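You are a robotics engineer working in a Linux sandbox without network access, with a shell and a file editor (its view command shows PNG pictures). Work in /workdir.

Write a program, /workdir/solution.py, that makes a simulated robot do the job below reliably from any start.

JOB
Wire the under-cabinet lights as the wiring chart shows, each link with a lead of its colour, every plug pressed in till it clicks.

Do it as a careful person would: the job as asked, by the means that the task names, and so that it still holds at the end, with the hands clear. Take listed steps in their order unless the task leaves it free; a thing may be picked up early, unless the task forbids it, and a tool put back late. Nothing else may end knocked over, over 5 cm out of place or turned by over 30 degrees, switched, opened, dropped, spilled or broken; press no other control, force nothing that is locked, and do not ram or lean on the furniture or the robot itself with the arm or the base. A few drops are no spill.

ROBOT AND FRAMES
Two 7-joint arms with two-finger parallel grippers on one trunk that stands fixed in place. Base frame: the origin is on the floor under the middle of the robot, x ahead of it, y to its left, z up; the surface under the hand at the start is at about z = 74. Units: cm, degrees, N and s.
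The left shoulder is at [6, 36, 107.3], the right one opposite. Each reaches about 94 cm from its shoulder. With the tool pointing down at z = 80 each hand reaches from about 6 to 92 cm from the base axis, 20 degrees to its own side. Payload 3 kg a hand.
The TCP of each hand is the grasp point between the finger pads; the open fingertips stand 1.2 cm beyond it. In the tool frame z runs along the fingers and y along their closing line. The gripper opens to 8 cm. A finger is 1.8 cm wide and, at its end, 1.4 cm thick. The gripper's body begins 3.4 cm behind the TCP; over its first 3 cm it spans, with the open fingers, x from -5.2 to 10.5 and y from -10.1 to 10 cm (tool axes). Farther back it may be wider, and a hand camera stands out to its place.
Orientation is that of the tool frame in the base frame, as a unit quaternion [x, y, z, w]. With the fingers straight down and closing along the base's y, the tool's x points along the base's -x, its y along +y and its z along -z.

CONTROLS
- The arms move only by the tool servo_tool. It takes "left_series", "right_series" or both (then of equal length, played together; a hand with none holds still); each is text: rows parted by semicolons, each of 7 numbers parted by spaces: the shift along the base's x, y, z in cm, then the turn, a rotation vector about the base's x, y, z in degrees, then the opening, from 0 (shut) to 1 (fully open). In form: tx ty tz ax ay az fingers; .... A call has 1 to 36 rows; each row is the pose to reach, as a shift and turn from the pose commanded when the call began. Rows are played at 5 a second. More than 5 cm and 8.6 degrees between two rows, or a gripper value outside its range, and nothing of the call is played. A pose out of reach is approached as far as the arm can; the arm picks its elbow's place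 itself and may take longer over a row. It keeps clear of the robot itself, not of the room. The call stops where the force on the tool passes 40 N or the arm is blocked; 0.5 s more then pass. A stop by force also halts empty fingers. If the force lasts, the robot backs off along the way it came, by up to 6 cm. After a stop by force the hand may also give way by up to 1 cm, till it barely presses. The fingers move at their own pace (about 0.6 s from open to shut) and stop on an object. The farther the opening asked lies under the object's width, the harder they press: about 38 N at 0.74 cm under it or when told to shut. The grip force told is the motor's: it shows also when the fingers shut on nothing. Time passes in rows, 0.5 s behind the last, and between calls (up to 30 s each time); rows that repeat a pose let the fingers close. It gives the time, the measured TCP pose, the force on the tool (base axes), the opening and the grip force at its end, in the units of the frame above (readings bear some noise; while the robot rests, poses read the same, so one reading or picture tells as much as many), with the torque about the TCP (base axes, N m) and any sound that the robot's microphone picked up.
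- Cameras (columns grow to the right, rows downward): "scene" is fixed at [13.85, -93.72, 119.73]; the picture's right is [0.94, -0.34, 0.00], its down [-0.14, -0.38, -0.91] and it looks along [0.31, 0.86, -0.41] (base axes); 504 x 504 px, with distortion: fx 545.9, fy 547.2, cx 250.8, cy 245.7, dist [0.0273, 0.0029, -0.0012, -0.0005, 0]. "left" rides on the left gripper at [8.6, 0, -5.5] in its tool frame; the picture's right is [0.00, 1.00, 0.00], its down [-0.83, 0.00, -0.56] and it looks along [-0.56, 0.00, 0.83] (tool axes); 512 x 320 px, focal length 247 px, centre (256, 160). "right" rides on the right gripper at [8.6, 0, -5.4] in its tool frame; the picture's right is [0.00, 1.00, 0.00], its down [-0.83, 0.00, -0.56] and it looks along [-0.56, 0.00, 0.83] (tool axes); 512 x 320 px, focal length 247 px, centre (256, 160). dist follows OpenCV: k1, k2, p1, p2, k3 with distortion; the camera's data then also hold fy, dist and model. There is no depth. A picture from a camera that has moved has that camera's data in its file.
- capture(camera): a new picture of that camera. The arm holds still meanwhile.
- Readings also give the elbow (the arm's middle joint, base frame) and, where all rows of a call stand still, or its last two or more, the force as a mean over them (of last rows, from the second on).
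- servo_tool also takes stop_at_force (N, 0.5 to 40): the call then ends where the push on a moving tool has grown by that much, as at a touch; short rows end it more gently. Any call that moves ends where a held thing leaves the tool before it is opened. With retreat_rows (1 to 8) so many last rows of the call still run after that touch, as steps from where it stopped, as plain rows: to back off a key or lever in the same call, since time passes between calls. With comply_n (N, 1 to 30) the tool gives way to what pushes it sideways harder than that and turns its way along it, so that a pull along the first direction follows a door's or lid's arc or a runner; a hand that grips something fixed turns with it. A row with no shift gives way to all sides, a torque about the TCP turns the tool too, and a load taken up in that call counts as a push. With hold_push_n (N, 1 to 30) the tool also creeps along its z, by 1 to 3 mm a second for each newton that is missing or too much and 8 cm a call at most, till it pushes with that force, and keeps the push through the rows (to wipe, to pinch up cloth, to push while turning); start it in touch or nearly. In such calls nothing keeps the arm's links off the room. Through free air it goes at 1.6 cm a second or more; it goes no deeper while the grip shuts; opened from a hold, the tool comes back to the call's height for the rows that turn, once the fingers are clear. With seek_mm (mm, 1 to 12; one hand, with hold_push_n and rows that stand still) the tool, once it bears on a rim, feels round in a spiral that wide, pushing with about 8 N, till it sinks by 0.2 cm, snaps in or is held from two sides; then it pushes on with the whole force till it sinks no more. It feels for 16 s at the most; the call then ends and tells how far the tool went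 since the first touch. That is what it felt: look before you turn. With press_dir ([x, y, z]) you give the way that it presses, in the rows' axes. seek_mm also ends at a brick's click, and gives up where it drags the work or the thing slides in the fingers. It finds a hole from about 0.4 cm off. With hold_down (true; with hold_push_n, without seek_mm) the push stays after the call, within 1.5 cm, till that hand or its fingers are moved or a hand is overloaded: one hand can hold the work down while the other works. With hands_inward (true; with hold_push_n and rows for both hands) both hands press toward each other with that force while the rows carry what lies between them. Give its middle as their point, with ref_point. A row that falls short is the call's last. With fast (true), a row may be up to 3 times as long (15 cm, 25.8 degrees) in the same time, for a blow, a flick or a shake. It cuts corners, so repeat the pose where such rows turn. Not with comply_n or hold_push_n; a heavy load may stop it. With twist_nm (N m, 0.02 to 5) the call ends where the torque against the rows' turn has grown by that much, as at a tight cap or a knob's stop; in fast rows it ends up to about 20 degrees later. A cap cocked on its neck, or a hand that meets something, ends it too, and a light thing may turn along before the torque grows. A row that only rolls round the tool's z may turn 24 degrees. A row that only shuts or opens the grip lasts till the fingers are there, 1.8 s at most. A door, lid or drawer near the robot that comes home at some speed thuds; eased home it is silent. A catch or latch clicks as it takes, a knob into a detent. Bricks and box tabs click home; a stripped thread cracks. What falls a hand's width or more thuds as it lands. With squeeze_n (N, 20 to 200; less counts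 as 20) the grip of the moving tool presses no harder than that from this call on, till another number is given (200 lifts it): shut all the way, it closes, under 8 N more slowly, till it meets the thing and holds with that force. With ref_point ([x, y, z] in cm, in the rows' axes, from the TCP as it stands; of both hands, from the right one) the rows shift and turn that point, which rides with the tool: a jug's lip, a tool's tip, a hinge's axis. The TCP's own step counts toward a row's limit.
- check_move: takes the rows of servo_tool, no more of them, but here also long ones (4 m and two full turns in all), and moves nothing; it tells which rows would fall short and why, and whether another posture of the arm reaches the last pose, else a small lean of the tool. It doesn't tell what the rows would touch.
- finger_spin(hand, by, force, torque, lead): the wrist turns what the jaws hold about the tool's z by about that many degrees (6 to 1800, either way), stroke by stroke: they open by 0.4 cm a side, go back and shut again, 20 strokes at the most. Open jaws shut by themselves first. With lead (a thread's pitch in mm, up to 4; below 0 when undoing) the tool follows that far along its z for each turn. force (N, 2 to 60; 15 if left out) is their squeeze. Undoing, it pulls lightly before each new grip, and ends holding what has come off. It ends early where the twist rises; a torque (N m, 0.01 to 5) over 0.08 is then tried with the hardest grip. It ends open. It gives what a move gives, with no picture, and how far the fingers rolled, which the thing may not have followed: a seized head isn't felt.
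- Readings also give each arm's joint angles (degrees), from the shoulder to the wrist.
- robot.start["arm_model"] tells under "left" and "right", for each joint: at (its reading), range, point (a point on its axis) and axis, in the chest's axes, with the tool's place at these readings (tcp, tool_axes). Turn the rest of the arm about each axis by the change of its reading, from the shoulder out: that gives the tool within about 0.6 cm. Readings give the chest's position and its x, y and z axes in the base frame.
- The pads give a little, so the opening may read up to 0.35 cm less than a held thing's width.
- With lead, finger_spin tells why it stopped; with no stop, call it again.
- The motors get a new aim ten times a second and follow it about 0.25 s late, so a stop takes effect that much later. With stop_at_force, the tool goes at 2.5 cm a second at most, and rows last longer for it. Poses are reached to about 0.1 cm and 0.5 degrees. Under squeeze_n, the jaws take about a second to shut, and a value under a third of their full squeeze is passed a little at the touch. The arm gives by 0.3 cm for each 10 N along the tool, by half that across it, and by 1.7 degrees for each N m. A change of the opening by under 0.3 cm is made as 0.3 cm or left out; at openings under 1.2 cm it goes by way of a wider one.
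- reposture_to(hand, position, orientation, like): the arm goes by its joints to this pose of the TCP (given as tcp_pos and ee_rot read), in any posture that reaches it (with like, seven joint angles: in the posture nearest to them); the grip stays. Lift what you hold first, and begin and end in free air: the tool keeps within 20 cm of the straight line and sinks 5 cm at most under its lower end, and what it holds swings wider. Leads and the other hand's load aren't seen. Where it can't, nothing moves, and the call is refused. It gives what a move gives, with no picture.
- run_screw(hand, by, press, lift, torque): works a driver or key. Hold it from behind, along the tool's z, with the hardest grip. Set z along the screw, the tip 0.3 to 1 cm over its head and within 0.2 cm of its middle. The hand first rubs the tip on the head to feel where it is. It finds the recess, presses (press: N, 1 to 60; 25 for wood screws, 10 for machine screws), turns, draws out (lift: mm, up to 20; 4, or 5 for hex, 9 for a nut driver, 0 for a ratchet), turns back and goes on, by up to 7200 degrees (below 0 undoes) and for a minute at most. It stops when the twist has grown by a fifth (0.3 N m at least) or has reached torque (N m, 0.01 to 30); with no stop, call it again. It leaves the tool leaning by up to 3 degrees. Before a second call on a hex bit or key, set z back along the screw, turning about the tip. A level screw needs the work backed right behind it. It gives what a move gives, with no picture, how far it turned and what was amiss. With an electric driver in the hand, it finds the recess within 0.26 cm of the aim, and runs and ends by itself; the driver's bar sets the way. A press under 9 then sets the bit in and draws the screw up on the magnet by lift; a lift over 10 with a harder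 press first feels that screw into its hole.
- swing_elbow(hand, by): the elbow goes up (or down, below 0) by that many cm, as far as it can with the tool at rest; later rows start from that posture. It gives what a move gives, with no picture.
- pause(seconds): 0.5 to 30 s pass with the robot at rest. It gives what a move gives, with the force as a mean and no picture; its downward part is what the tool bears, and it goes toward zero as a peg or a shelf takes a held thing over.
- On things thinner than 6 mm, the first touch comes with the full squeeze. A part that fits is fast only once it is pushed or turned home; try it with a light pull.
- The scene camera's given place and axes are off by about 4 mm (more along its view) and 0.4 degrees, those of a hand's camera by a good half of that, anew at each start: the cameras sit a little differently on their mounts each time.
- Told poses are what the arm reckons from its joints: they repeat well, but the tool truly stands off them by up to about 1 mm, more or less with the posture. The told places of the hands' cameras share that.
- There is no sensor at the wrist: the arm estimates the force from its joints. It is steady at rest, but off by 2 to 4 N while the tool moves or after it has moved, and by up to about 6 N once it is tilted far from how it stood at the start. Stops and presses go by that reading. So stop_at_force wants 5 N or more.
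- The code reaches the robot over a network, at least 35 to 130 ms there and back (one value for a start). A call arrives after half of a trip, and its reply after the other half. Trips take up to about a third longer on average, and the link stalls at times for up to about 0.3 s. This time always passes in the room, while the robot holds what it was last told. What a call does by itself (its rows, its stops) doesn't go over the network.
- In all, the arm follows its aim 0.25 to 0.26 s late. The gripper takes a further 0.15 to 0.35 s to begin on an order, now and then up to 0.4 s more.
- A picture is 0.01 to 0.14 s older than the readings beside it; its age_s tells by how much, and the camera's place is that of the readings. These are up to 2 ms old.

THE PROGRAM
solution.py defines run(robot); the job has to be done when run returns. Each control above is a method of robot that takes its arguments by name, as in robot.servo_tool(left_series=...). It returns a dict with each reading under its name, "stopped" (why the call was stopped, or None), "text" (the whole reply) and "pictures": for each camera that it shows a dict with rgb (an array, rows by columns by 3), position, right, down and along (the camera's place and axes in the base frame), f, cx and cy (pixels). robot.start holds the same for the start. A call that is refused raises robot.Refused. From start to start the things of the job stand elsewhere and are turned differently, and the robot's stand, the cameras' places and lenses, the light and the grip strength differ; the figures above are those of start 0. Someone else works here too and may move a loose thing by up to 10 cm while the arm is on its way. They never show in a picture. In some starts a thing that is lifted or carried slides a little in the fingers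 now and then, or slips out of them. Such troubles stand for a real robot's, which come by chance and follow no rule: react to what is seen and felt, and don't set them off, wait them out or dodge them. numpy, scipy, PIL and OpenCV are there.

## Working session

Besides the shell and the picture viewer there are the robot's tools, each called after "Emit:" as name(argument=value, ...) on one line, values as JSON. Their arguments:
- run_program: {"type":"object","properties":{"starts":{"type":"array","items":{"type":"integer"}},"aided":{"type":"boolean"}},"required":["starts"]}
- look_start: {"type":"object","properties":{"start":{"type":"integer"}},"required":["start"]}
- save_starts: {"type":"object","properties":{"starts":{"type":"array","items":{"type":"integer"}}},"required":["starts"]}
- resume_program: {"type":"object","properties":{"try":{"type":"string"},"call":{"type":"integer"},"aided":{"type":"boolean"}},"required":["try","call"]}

Start 0 reads:
time_s: 0.0
left_tcp_pos: [67.13, 12.66, 102.06]
left_ee_rot: [0.001, 1.0, 0.0, 0.0]
left_contact_force: [0.0, 0.0, 0.0]
left_wrist_torque: [0.0, 0.0, 0.0]
left_gripper_width: 8.01
left_finger_force: 0.1
left_joint angles: [18.0, 20.9, 3.3, 97.8, -1.3, 61.4, 21.6]
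left_elbow: [23.91, 29.71, 133.91]
right_tcp_pos: [50.61, -33.85, 107.65]
right_ee_rot: [0.0, 1.0, 0.0, 0.0]
right_contact_force: [0.0, 0.0, 0.0]
right_wrist_torque: [0.0, 0.0, 0.0]
right_gripper_width: 8.01
right_finger_force: 0.0
right_joint angles: [1.9, -17.5, 0.9, 136.8, 0.3, 60.8, 2.5]
right_elbow: [4.29, -35.89, 139.9]
chest position: [-0.01, 0.0, 107.29]
chest axes: [[1.0, -0.0002, 0.0], [0.0002, 1.0, 0.0], [0.0, 0.0, 1.0]]
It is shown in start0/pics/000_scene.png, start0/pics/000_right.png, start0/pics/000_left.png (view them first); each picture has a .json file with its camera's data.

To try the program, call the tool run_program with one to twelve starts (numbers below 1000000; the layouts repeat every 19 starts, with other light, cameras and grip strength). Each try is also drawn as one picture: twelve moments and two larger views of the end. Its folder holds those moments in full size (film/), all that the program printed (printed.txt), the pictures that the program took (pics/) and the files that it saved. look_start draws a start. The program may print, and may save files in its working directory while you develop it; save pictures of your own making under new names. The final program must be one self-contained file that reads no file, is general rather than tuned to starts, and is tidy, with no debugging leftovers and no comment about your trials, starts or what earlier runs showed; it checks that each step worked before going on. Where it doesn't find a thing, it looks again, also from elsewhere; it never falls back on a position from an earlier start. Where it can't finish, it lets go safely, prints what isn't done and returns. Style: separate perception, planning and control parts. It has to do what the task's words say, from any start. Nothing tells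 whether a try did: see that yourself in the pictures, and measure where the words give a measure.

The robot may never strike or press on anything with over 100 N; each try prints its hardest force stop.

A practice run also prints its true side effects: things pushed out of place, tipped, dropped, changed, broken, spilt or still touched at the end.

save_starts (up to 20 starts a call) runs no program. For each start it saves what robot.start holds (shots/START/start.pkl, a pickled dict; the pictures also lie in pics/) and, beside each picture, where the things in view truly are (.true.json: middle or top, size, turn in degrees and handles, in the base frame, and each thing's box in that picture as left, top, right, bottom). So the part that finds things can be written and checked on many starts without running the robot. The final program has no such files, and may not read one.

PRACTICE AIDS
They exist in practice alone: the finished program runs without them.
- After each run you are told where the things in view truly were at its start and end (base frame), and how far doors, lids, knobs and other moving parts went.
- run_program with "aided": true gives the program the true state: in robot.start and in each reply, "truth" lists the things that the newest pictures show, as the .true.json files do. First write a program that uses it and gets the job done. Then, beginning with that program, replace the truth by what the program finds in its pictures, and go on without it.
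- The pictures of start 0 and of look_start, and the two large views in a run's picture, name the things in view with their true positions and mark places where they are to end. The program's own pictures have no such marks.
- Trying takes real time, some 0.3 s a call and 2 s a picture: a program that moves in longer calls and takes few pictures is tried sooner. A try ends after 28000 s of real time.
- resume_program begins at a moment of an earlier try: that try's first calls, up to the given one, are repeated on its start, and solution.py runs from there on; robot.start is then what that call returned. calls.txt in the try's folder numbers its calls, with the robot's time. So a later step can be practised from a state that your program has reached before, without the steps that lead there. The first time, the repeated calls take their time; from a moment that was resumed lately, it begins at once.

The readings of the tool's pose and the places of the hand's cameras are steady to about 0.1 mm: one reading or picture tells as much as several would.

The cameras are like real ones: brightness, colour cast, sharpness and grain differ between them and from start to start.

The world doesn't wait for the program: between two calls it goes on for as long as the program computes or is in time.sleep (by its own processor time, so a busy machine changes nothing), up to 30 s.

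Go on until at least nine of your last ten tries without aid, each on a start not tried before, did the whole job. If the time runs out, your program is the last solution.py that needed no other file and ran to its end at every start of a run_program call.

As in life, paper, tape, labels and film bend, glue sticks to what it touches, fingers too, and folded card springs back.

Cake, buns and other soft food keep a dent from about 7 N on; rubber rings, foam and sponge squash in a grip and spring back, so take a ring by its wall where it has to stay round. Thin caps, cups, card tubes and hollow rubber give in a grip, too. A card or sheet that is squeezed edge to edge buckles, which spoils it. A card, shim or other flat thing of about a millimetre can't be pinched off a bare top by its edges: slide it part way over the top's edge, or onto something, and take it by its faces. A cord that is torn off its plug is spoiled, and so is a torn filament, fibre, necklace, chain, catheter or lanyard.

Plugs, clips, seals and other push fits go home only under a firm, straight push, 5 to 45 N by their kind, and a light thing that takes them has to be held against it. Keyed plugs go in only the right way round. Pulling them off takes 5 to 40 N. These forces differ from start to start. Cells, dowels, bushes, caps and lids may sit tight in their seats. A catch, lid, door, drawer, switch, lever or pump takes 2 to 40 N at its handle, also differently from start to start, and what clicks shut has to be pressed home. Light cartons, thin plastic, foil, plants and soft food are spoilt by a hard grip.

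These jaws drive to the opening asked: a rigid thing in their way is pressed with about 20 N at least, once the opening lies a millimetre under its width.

```bash
cd /workdir; ls -laR . | head -50; cat start0/pics/*.json; nproc; free -g; python3 -c "import sys, numpy, scipy, cv2; print(sys.version, numpy.__version__, scipy.__version__, cv2.__version__)"
```

```text
.:
total 16
drwxr-xr-x  4 agent agent 4096 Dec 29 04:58 .
drwxr-xr-x 22 root  root  4096 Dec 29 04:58 ..
drwxr-xr-x  2 agent agent 4096 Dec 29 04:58 pics
drwxr-xr-x  3 agent agent 4096 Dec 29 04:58 start0

./pics:
total 8
drwxr-xr-x 2 agent agent 4096 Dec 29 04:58 .
drwxr-xr-x 4 agent agent 4096 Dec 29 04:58 ..

./start0:
total 12
drwxr-xr-x 3 agent agent 4096 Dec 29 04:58 .
drwxr-xr-x 4 agent agent 4096 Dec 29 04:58 ..
drwxr-xr-x 2 agent agent 4096 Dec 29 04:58 pics

./start0/pics:
total 904
drwxr-xr-x 2 agent agent   4096 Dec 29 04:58 .
drwxr-xr-x 3 agent agent   4096 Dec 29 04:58 ..
-rw-r--r-- 1 agent agent    194 Jan  1  1970 000_left.json
-rw-r--r-- 1 agent agent 257721 Jan  1  1970 000_left.png
-rw-r--r-- 1 agent agent    189 Jan  1  1970 000_right.json
-rw-r--r-- 1 agent agent 243965 Jan  1  1970 000_right.png
-rw-r--r-- 1 agent agent    275 Jan  1  1970 000_scene.json
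-rw-r--r-- 1 agent agent 400510 Jan  1  1970 000_scene.png
{"position": [58.58, 12.64, 107.59], "right": [0.0015, 1.0, -0.0002], "down": [0.8267, -0.0011, 0.5627], "along": [0.5627, -0.001, -0.8267], "f": 246.9, "cx": 256.0, "cy": 160.0, "age_s": 0.027}{"position": [42.03, -33.91, 113.15], "right": [0.0001, 1.0, 0.0], "down": [0.8268, -0.0001, 0.5624], "along": [0.5624, -0.0, -0.8268], "f": 246.9, "cx": 256.0, "cy": 160.0, "age_s": 0.036}{"position": [13.85, -93.72, 119.73], "right": [0.9402, -0.3405, 0.0], "down": [-0.1384, -0.382, -0.9137], "along": [0.3112, 0.8591, -0.4063], "f": 545.9, "cx": 250.8, "cy": 245.7, "fy": 547.2, "dist": [0.0273, 0.0029, -0.0012, -0.0005, 0], "model": "radial", "age_s": 0.095}2
               total        used        free      shared  buff/cache   available
Mem:               3           0           3           0           0           3
Swap:              0           0           0
3.13.15 (main, Aug  5 2026, 12:25:43) [GCC 15.3.0] 2.3.5 1.16.1 4.12.0
```

View /workdir/start0/pics/000_scene.png

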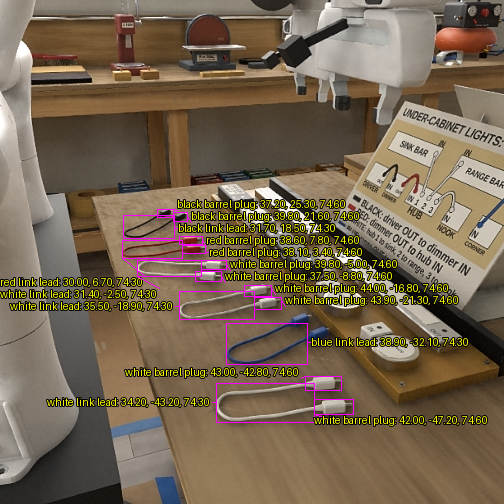

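View /workdir/start0/pics/000_right.png

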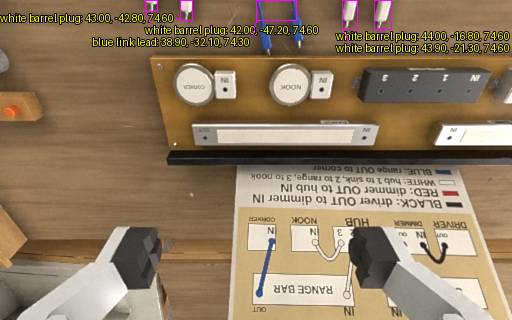

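View /workdir/start0/pics/000_left.png

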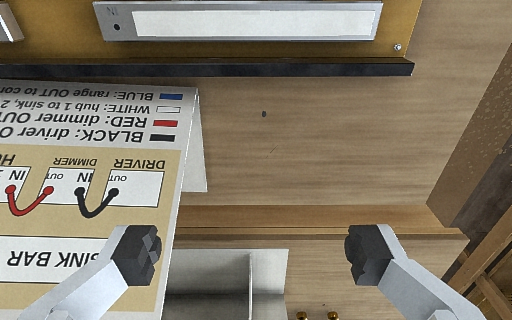

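Emit:
save_starts(starts=[0,1,2,3,4,5,6,7,8,9,10,11,12,13,14,15,16,17,18])

```text
shots/0: start.pkl, pics/000_scene.true.json, pics/000_right.true.json, pics/000_left.true.json
shots/1: start.pkl, pics/000_scene.true.json, pics/000_right.true.json, pics/000_left.true.json
shots/2: start.pkl, pics/000_scene.true.json, pics/000_right.true.json, pics/000_left.true.json
shots/3: start.pkl, pics/000_scene.true.json, pics/000_right.true.json, pics/000_left.true.json
shots/4: start.pkl, pics/000_scene.true.json, pics/000_right.true.json, pics/000_left.true.json
shots/5: start.pkl, pics/000_scene.true.json, pics/000_right.true.json, pics/000_left.true.json
shots/6: start.pkl, pics/000_scene.true.json, pics/000_right.true.json, pics/000_left.true.json
shots/7: start.pkl, pics/000_scene.true.json, pics/000_right.true.json, pics/000_left.true.json
shots/8: start.pkl, pics/000_scene.true.json, pics/000_right.true.json, pics/000_left.true.json
shots/9: start.pkl, pics/000_scene.true.json, pics/000_right.true.json, pics/000_left.true.json
shots/10: start.pkl, pics/000_scene.true.json, pics/000_right.true.json, pics/000_left.true.json
shots/11: start.pkl, pics/000_scene.true.json, pics/000_right.true.json, pics/000_left.true.json
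shots/12: start.pkl, pics/000_scene.true.json, pics/000_right.true.json, pics/000_left.true.json
shots/13: start.pkl, pics/000_scene.true.json, pics/000_right.true.json, pics/000_left.true.json
shots/14: start.pkl, pics/000_scene.true.json, pics/000_right.true.json, pics/000_left.true.json
shots/15: start.pkl, pics/000_scene.true.json, pics/000_right.true.json, pics/000_left.true.json
shots/16: start.pkl, pics/000_scene.true.json, pics/000_right.true.json, pics/000_left.true.json
shots/17: start.pkl, pics/000_scene.true.json, pics/000_right.true.json, pics/000_left.true.json
shots/18: start.pkl, pics/000_scene.true.json, pics/000_right.true.json, pics/000_left.true.json
```

```bash
cd /workdir; ls -R shots/0; cat shots/0/pics/*.true.json; python3 -c "
import pickle
d=pickle.load(open('shots/0/start.pkl','rb'))
for k,v in d.items():
    if k=='pictures':
        for c,p in v.items(): print(c,{a:(b if a!='rgb' else b.shape) for a,b in p.items()})
    else: print(k,repr(v))
"
```

```text
shots/0:
pics
start.pkl

shots/0/pics:
000_left.json
000_left.png
000_left.true.json
000_right.json
000_right.png
000_right.true.json
000_scene.json
000_scene.png
000_scene.true.json
{"time_s": 0.0, "things": [{"name": "black link lead", "centre": [31.7, 18.5, 74.3], "corners": [[38.1, 20.3, 74.6], [35.4, 24.0, 74.6], [26.7, 17.2, 74.2], [29.0, 14.4, 74.2]], "top_z": 74.7}, {"name": "black barrel plug", "centre": [37.2, 25.3, 74.6], "size": [1.3, 1.3, 4.8], "yaw": -54.0, "tilt": 90, "foot_top_z": [74.0, 75.3]}, {"name": "black barrel plug", "centre": [39.8, 21.6, 74.6], "size": [1.3, 1.3, 4.8], "yaw": -54.0, "tilt": 90, "foot_top_z": [74.0, 75.3]}, {"name": "red link lead", "centre": [30.0, 6.7, 74.3], "corners": [[36.5, 8.1, 74.6], [25.7, 8.9, 74.2], [25.0, 5.9, 74.2], [35.9, 3.6, 74.6]],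 "top_z": 74.7}, {"name": "red barrel plug", "centre": [38.6, 7.8, 74.6], "size": [1.3, 1.3, 4.8], "yaw": -97.0, "tilt": 90, "foot_top_z": [74.0, 75.3]}, {"name": "red barrel plug", "centre": [38.1, 3.4, 74.6], "size": [1.3, 1.3, 4.8], "yaw": -97.0, "tilt": 90, "foot_top_z": [74.0, 75.3]}, {"name": "white link lead", "centre": [31.4, -2.5, 74.3], "corners": [[37.9, -3.8, 74.6], [28.2, 1.5, 74.2], [26.5, -1.7, 74.2], [35.6, -7.7, 74.6]], "top_z": 74.7}, {"name": "white barrel plug", "centre": [39.8, -5.0, 74.6], "size": [1.3, 1.3, 4.8], "yaw": -121.0, "tilt": 90, "foot_top_z": [74.0, 75.3]}, {"name": "white barrel plug", "centre": [37.5, -8.8, 74.6], "size": [1.3, 1.3, 4.8], "yaw": -121.0, "tilt": 90, "foot_top_z": [74.0, 75.3]}, {"name": "white link lead", "centre": [35.5, -18.9, 74.3], "corners": [[41.8, -16.8, 74.6], [30.8, -16.9, 74.2], [30.9, -20.5, 74.2], [41.7, -21.3, 74.6]], "top_z": 74.7}, {"name": "white barrel plug", "centre": [44.0, -16.8, 74.6], "size": [1.3, 1.3, 4.8], "yaw": -91.0, "tilt": 90, "foot_top_z": [74.0, 75.3]}, {"name": "white barrel plug", "centre": [43.9, -21.3, 74.6], "size": [1.3, 1.3, 4.8], "yaw": -91.0, "tilt": 90, "foot_top_z": [74.0, 75.3]}, {"name": "white link lead", "centre": [34.2, -43.2, 74.3], "corners": [[40.8, -42.4, 74.6], [29.9, -40.4, 74.2], [29.4, -44.0, 74.2], [39.9, -46.8, 74.6]], "top_z": 74.7}, {"name": "white barrel plug", "centre": [43.0, -42.8, 74.6], "size": [1.3, 1.3, 4.8], "yaw": -102.0, "tilt": 90, "foot_top_z": [74.0, 75.3]}, {"name": "white barrel plug", "centre": [42.0, -47.2, 74.6], "size": [1.3, 1.3, 4.8], "yaw": -102.0, "tilt": 90, "foot_top_z": [74.0, 75.3]}, {"name": "blue link lead", "centre": [38.9, -32.1, 74.3], "corners": [[45.5, -32.9, 74.6], [44.4, -28.5, 74.6], [33.9, -31.5, 74.2], [34.6, -34.4, 74.2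]], "top_z": 74.7}]}{"time_s": 0.0, "things": [{"name": "black link lead", "centre": [31.7, 18.5, 74.3], "corners": [[38.1, 20.3, 74.6], [35.4, 24.0, 74.6], [26.7, 17.2, 74.2], [29.0, 14.4, 74.2]], "top_z": 74.7}, {"name": "black barrel plug", "centre": [37.2, 25.3, 74.6], "size": [1.3, 1.3, 4.8], "yaw": -54.0, "tilt": 90, "foot_top_z": [74.0, 75.3]}, {"name": "black barrel plug", "centre": [39.8, 21.6, 74.6], "size": [1.3, 1.3, 4.8], "yaw": -54.0, "tilt": 90, "foot_top_z": [74.0, 75.3]}, {"name": "red link lead", "centre": [30.0, 6.7, 74.3], "corners": [[36.5, 8.1, 74.6], [25.7, 8.9, 74.2], [25.0, 5.9, 74.2], [35.9, 3.6, 74.6]], "top_z": 74.7}, {"name": "red barrel plug", "centre": [38.6, 7.8, 74.6], "size": [1.3, 1.3, 4.8], "yaw": -97.0, "tilt": 90, "foot_top_z": [74.0, 75.3]}, {"name": "red barrel plug", "centre": [38.1, 3.4, 74.6], "size": [1.3, 1.3, 4.8], "yaw": -97.0, "tilt": 90, "foot_top_z": [74.0, 75.3]}, {"name": "white link lead", "centre": [31.4, -2.5, 74.3], "corners": [[37.9, -3.8, 74.6], [28.2, 1.5, 74.2], [26.5, -1.7, 74.2], [35.6, -7.7, 74.6]], "top_z": 74.7}, {"name": "white barrel plug", "centre": [39.8, -5.0, 74.6], "size": [1.3, 1.3, 4.8], "yaw": -121.0, "tilt": 90, "foot_top_z": [74.0, 75.3]}, {"name": "white barrel plug", "centre": [37.5, -8.8, 74.6], "size": [1.3, 1.3, 4.8], "yaw": -121.0, "tilt": 90, "foot_top_z": [74.0, 75.3]}, {"name": "white link lead", "centre": [35.5, -18.9, 74.3], "corners": [[41.8, -16.8, 74.6], [30.8, -16.9, 74.2], [30.9, -20.5, 74.2], [41.7, -21.3, 74.6]], "top_z": 74.7}, {"name": "white barrel plug", "centre": [44.0, -16.8, 74.6], "size": [1.3, 1.3, 4.8], "yaw": -91.0, "tilt": 90, "foot_top_z": [74.0, 75.3], "box": [374, 0, 391, 29]}, {"name": "white barrel plug", "centre": [43.9, -21.3, 74.6], "size": [1.3, 1.3, 4.8],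 "yaw": -91.0, "tilt": 90, "foot_top_z": [74.0, 75.3], "box": [342, 0, 357, 28]}, {"name": "white link lead", "centre": [34.2, -43.2, 74.3], "corners": [[40.8, -42.4, 74.6], [29.9, -40.4, 74.2], [29.4, -44.0, 74.2], [39.9, -46.8, 74.6]], "top_z": 74.7}, {"name": "white barrel plug", "centre": [43.0, -42.8, 74.6], "size": [1.3, 1.3, 4.8], "yaw": -102.0, "tilt": 90, "foot_top_z": [74.0, 75.3], "box": [180, 0, 192, 20]}, {"name": "white barrel plug", "centre": [42.0, -47.2, 74.6], "size": [1.3, 1.3, 4.8], "yaw": -102.0, "tilt": 90, "foot_top_z": [74.0, 75.3], "box": [145, 0, 157, 11]}, {"name": "blue link lead", "centre": [38.9, -32.1, 74.3], "corners": [[45.5, -32.9, 74.6], [44.4, -28.5, 74.6], [33.9, -31.5, 74.2], [34.6, -34.4, 74.2]], "top_z": 74.7, "box": [256, 0, 296, 20]}]}{"time_s": 0.0, "things": [{"name": "black link lead", "centre": [31.7, 18.5, 74.3], "corners": [[38.1, 20.3, 74.6], [35.4, 24.0, 74.6], [26.7, 17.2, 74.2], [29.0, 14.4, 74.2]], "top_z": 74.7, "box": [123, 215, 174, 238]}, {"name": "black barrel plug", "centre": [37.2, 25.3, 74.6], "size": [1.3, 1.3, 4.8], "yaw": -54.0, "tilt": 90, "foot_top_z": [74.0, 75.3], "box": [157, 209, 173, 217]}, {"name": "black barrel plug", "centre": [39.8, 21.6, 74.6], "size": [1.3, 1.3, 4.8], "yaw": -54.0, "tilt": 90, "foot_top_z": [74.0, 75.3], "box": [173, 212, 187, 221]}, {"name": "red link lead", "centre": [30.0, 6.7, 74.3], "corners": [[36.5, 8.1, 74.6], [25.7, 8.9, 74.2], [25.0, 5.9, 74.2], [35.9, 3.6, 74.6]], "top_z": 74.7, "box": [122, 240, 182, 258]}, {"name": "red barrel plug", "centre": [38.6, 7.8, 74.6], "size": [1.3, 1.3, 4.8], "yaw": -97.0, "tilt": 90, "foot_top_z": [74.0, 75.3], "box": [179, 236, 202, 244]}, {"name": "red barrel plug", "centre": [38.1, 3.4, 74.6], "size": [1.3, 1.3, 4.8], "yaw": -97.0, "tilt":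 90, "foot_top_z": [74.0, 75.3], "box": [182, 245, 205, 253]}, {"name": "white link lead", "centre": [31.4, -2.5, 74.3], "corners": [[37.9, -3.8, 74.6], [28.2, 1.5, 74.2], [26.5, -1.7, 74.2], [35.6, -7.7, 74.6]], "top_z": 74.7, "box": [137, 260, 201, 276]}, {"name": "white barrel plug", "centre": [39.8, -5.0, 74.6], "size": [1.3, 1.3, 4.8], "yaw": -121.0, "tilt": 90, "foot_top_z": [74.0, 75.3], "box": [201, 260, 226, 269]}, {"name": "white barrel plug", "centre": [37.5, -8.8, 74.6], "size": [1.3, 1.3, 4.8], "yaw": -121.0, "tilt": 90, "foot_top_z": [74.0, 75.3], "box": [195, 271, 221, 281]}, {"name": "white link lead", "centre": [35.5, -18.9, 74.3], "corners": [[41.8, -16.8, 74.6], [30.8, -16.9, 74.2], [30.9, -20.5, 74.2], [41.7, -21.3, 74.6]], "top_z": 74.7, "box": [179, 291, 254, 319]}, {"name": "white barrel plug", "centre": [44.0, -16.8, 74.6], "size": [1.3, 1.3, 4.8], "yaw": -91.0, "tilt": 90, "foot_top_z": [74.0, 75.3], "box": [244, 285, 271, 296]}, {"name": "white barrel plug", "centre": [43.9, -21.3, 74.6], "size": [1.3, 1.3, 4.8], "yaw": -91.0, "tilt": 90, "foot_top_z": [74.0, 75.3], "box": [254, 297, 281, 309]}, {"name": "white link lead", "centre": [34.2, -43.2, 74.3], "corners": [[40.8, -42.4, 74.6], [29.9, -40.4, 74.2], [29.4, -44.0, 74.2], [39.9, -46.8, 74.6]], "top_z": 74.7, "box": [216, 383, 314, 422]}, {"name": "white barrel plug", "centre": [43.0, -42.8, 74.6], "size": [1.3, 1.3, 4.8], "yaw": -102.0, "tilt": 90, "foot_top_z": [74.0, 75.3], "box": [305, 376, 341, 390]}, {"name": "white barrel plug", "centre": [42.0, -47.2, 74.6], "size": [1.3, 1.3, 4.8], "yaw": -102.0, "tilt": 90, "foot_top_z": [74.0, 75.3], "box": [314, 399, 353, 414]}, {"name": "blue link lead", "centre": [38.9, -32.1, 74.3], "corners": [[45.5, -32.9, 74.6], [44.4, -28.5, 74.6], [33.9,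 -31.5, 74.2], [34.6, -34.4, 74.2]], "top_z": 74.7, "box": [226, 323, 307, 364]}]}stopped None
text 'time_s: 0.0\nleft_tcp_pos: [67.13, 12.66, 102.06]\nleft_ee_rot: [0.001, 1.0, 0.0, 0.0]\nleft_contact_force: [0.0, 0.0, 0.0]\nleft_wrist_torque: [0.0, 0.0, 0.0]\nleft_gripper_width: 8.01\nleft_finger_force: 0.1\nleft_joint angles: [18.0, 20.9, 3.3, 97.8, -1.3, 61.4, 21.6]\nleft_elbow: [23.91, 29.71, 133.91]\nright_tcp_pos: [50.61, -33.85, 107.65]\nright_ee_rot: [0.0, 1.0, 0.0, 0.0]\nright_contact_force: [0.0, 0.0, 0.0]\nright_wrist_torque: [0.0, 0.0, 0.0]\nright_gripper_width: 8.01\nright_finger_force: 0.0\nright_joint angles: [1.9, -17.5, 0.9, 136.8, 0.3, 60.8, 2.5]\nright_elbow: [4.29, -35.89, 139.9]\nchest position: [-0.01, 0.0, 107.29]\nchest axes: [[1.0, -0.0002, 0.0], [0.0002, 1.0, 0.0], [0.0, 0.0, 1.0]]'
time_s 0.0
left_tcp_pos [67.13, 12.66, 102.06]
left_ee_rot [0.001, 1.0, 0.0, 0.0]
left_contact_force [0.0, 0.0, 0.0]
left_wrist_torque [0.0, 0.0, 0.0]
left_gripper_width 8.01
left_finger_force 0.1
left_joint angles [18.0, 20.9, 3.3, 97.8, -1.3, 61.4, 21.6]
left_elbow [23.91, 29.71, 133.91]
right_tcp_pos [50.61, -33.85, 107.65]
right_ee_rot [0.0, 1.0, 0.0, 0.0]
right_contact_force [0.0, 0.0, 0.0]
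right_wrist_torque [0.0, 0.0, 0.0]
right_gripper_width 8.01
right_finger_force 0.0
right_joint angles [1.9, -17.5, 0.9, 136.8, 0.3, 60.8, 2.5]
right_elbow [4.29, -35.89, 139.9]
chest position [-0.01, 0.0, 107.29]
chest axes [[1.0, -0.0002, 0.0], [0.0002, 1.0, 0.0], [0.0, 0.0, 1.0]]
scene {'position': array([ 13.85, -93.72, 119.73]), 'right': array([ 0.9402, -0.3405,  0.    ]), 'down': array([-0.1384, -0.382 , -0.9137]), 'along': array([ 0.3112,  0.8591, -0.4063]), 'f': 545.9, 'cx': 250.8, 'cy': 245.7, 'fy': 547.2, 'dist': array([ 0.0273,  0.0029, -0.0012, -0.0005,  0.    ]), 'model': 'radial', 'age_s': 0.095, 'rgb': (504, 504, 3)}
right {'position': array([ 42.03, -33.91, 113.15]), 'right': array([1.e-04, 1.e+00, 0.e+00]), 'down': array([ 8.268e-01, -1.000e-04,  5.624e-01]), 'along': array([ 0.5624, -0.    , -0.8268]), 'f': 246.9, 'cx': 256.0, 'cy': 160.0, 'age_s': 0.036, 'rgb': (320, 512, 3)}
left {'position': array([ 58.58,  12.64, 107.59]), 'right': array([ 1.5e-03,  1.0e+00, -2.0e-04]), 'down': array([ 0.8267, -0.0011,  0.5627]), 'along': array([ 0.5627, -0.001 , -0.8267]), 'f': 246.9, 'cx': 256.0, 'cy': 160.0, 'age_s': 0.027, 'rgb': (320, 512, 3)}
arm_model {'left': {'at': [18.0, 20.87, 3.28, 97.78, -1.3, 61.37, 21.64], 'range': [[-164.0, 164.0], [-99.0, 99.0], [-164.0, 164.0], [6.0, 174.0], [-164.0, 164.0], [-33.0, 179.0], [-209.0, 119.0]], 'point': [[6.0, 36.0, 0.0], [6.0, 36.0, 0.0], [16.71, 32.52, 29.53], [23.88, 29.69, 26.59], [58.94, 15.94, 15.44], [58.94, 15.94, 15.44], [67.12, 12.68, 4.74]], 'axis': [[0.0, 0.0, -1.0], [0.3091, 0.951, 0.0], [-0.3388, 0.1101, -0.9344], [0.3594, 0.933, -0.0204], [-0.8156, 0.3247, 0.479], [0.3696, 0.9292, -0.0004], [-0.0001, 0.0005, 1.0]], 'slides': [False, False, False, False, False, False, False], 'tcp': [67.12, 12.68, -5.26],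 'tool_axes': [[-1.0, 0.001, -0.0001], [0.001, 1.0, -0.0005], [0.0001, -0.0005, -1.0]]}, 'right': {'at': [1.85, -17.54, 0.87, 136.77, 0.29, 60.78, 2.51], 'range': [[-164.0, 164.0], [-99.0, 99.0], [-164.0, 164.0], [6.0, 174.0], [-164.0, 164.0], [-33.0, 179.0], [-209.0, 119.0]], 'point': [[6.0, -36.0, 0.0], [6.0, -36.0, 0.0], [-3.52, -36.31, 30.13], [4.34, -35.93, 32.62], [41.84, -34.22, 21.07], [41.84, -34.22, 21.07], [50.63, -33.84, 10.37]], 'axis': [[0.0, 0.0, 1.0], [-0.0323, 0.9995, 0.0], [-0.3013, -0.0097, 0.9535], [-0.0468, 0.9989, -0.0046], [0.8718, 0.0386, -0.4883], [-0.0443, 0.999, -0.0001], [-0.0001, -0.0001, -1.0]], 'slides': [False, False, False, False, False, False, False], 'tcp': [50.63, -33.84, 0.37], 'tool_axes': [[-1.0, -0.0005, 0.0001], [-0.0005, 1.0, -0.0001], [-0.0001, -0.0001, -1.0]]}}
```

```bash
cd /workdir; mkdir -p tmp; cat > tmp/m.py <<'E'
import pickle, numpy as np, cv2, sys
def mont(ims, cols):
    h=max(i.shape[0] for i in ims); w=max(i.shape[1] for i in ims)
    rows=(len(ims)+cols-1)//cols
    M=np.zeros((rows*h,cols*w,3),np.uint8)
    for k,i in enumerate(ims):
        M[(k//cols)*h:(k//cols)*h+i.shape[0],(k%cols)*w:(k%cols)*w+i.shape[1]]=i
    return M
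if __name__=='__main__':
  for g in range(4):
    ims=[]
    for s in range(g*6,min(19,g*6+6)):
        d=pickle.load(open(f'shots/{s}/start.pkl','rb'))
        im=d['pictures']['scene']['rgb'][:,:,::-1].copy()
        cv2.putText(im,str(s),(5,25),0,1,(0,255,255),2)
        ims.append(im)
        print(s,d['left_tcp_pos'],d['right_tcp_pos'],d['left_ee_rot'],d['right_ee_rot'],d['chest position'],d['pictures']['scene']['position'],d['pictures']['scene']['along'])
    cv2.imwrite(f'tmp/sc{g}.png',mont(ims,3))
E
python3 tmp/m.py
```

```text
0 [67.13, 12.66, 102.06] [50.61, -33.85, 107.65] [0.001, 1.0, 0.0, 0.0] [0.0, 1.0, 0.0, 0.0] [-0.01, 0.0, 107.29] [ 13.85 -93.72 119.73] [ 0.3112  0.8591 -0.4063]
1 [53.05, 36.83, 100.29] [60.6, -20.16, 107.37] [0.0, 1.0, 0.0, 0.0] [-0.001, 1.0, 0.0, 0.001] [-0.0, 0.0, 107.31] [ -0.77 118.78 118.66] [ 0.3983 -0.8814 -0.2539]
2 [49.52, 17.94, 104.99] [52.86, -26.49, 105.73] [0.001, 1.0, 0.001, 0.0] [-0.001, 1.0, 0.0, 0.0] [0.0, -0.0, 107.3] [  7.79 -77.95 117.8 ] [ 0.4307  0.814  -0.3898]
3 [65.03, 24.23, 106.09] [61.59, -25.55, 102.28] [0.0, 1.0, 0.0, 0.0] [0.0, 1.0, 0.0, 0.0] [-0.02, -0.01, 107.3] [ 20.78  83.29 111.32] [ 0.3704 -0.8698 -0.3261]
4 [53.72, 26.13, 111.0] [48.25, -21.86, 103.52] [0.0, 1.0, 0.0, 0.0] [0.001, 1.0, 0.0, 0.0] [-0.0, 0.0, 107.3] [ 20.14 115.12 114.67] [ 0.2722 -0.9326 -0.237 ]
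5 [57.74, 19.01, 102.22] [57.0, -26.96, 106.95] [-0.001, 1.0, 0.0, 0.0] [0.0, 1.0, 0.0, 0.0] [0.01, 0.0, 107.29] [  6.76 -82.38 117.95] [ 0.4257  0.8269 -0.3675]
6 [48.33, 41.67, 109.27] [40.55, -6.3, 108.46] [0.0, 1.0, 0.0, 0.0] [0.0, 1.0, 0.0, 0.0] [0.01, -0.0, 107.28] [ 21.08 -77.62 114.94] [ 0.254   0.903  -0.3464]
7 [61.03, 33.07, 105.38] [56.86, -16.65, 108.09] [0.0, 1.0, 0.0, 0.0] [-0.001, 1.0, 0.0, 0.001] [-0.0, -0.01, 107.3] [ 19.13 -73.75 123.2 ] [ 0.3274  0.8382 -0.4362]
8 [44.84, 28.65, 102.5] [65.34, -18.78, 110.23] [0.001, 1.0, 0.0, 0.001] [-0.001, 1.0, 0.0, 0.0] [0.01, -0.01, 107.29] [  5.79 121.57 124.51] [ 0.348  -0.8818 -0.3184]
9 [41.76, 31.61, 103.12] [60.09, -13.29, 102.73] [0.0, 1.0, 0.0, 0.0] [0.001, 1.0, 0.0, 0.0] [-0.0, -0.01, 107.3] [ -3.52 118.72 128.57] [ 0.3896 -0.8468 -0.3622]
10 [61.91, 22.73, 100.45] [47.53, -21.05, 102.97] [0.0, 1.0, 0.0, 0.0] [0.0, 1.0, 0.0, 0.0] [0.02, 0.01, 107.32] [ 16.19 117.67 111.08] [ 0.3314 -0.9206 -0.2068]
11 [49.01, 35.49, 104.28] [48.32, -4.28, 100.24] [0.0, 1.0, 0.0, 0.0] [0.0, 1.0, 0.0, 0.0] [-0.02, 0.01, 107.3] [  5.87  85.45 115.51] [ 0.5263 -0.7647 -0.3719]
12 [63.51, 29.15, 103.61] [63.94, -25.41, 104.52] [0.0, 1.0, 0.0, 0.0] [0.0, 1.0, 0.0, 0.0] [0.01, 0.01, 107.3] [  1.35  72.79 126.25] [ 0.5439 -0.71   -0.4473]
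13 [49.87, 23.27, 107.59] [64.38, -18.35, 106.47] [0.0, 1.0, 0.0, -0.001] [0.001, 1.0, 0.0, 0.0] [0.0, -0.0, 107.3] [ 17.98  89.62 108.19] [ 0.2827 -0.9205 -0.2697]
14 [52.0, 13.06, 104.72] [42.03, -36.41, 110.36] [0.0, 1.0, 0.0, 0.0] [0.002, 1.0, 0.001, 0.0] [-0.0, 0.02, 107.31] [ 18.6   78.15 106.43] [ 0.2651 -0.9371 -0.2272]
15 [47.17, 24.02, 109.55] [60.87, -18.97, 109.38] [0.001, 1.0, 0.001, -0.001] [0.0, 1.0, 0.0, 0.0] [-0.01, 0.01, 107.31] [ 17.3  -72.63 117.21] [ 0.3501  0.8686 -0.3506]
16 [60.93, 19.38, 110.45] [61.51, -29.69, 109.58] [0.0, 1.0, 0.0, 0.0] [0.0, 1.0, 0.0, 0.0] [-0.0, -0.0, 107.3] [  15.02 -119.82  141.26] [ 0.2711  0.8639 -0.4245]
17 [57.53, 35.01, 104.03] [61.36, -15.79, 102.11] [-0.001, 1.0, 0.0, 0.0] [0.002, 1.0, 0.0, -0.001] [-0.02, -0.0, 107.3] [ 19.6   86.55 108.66] [ 0.3178 -0.9024 -0.2909]
18 [61.08, 30.28, 108.26] [59.68, -22.76, 110.89] [0.001, 1.0, 0.0, 0.0] [0.0, 1.0, 0.0, 0.0] [-0.01, 0.0, 107.3] [ 11.82  69.23 128.26] [ 0.4397 -0.7616 -0.4761]
```

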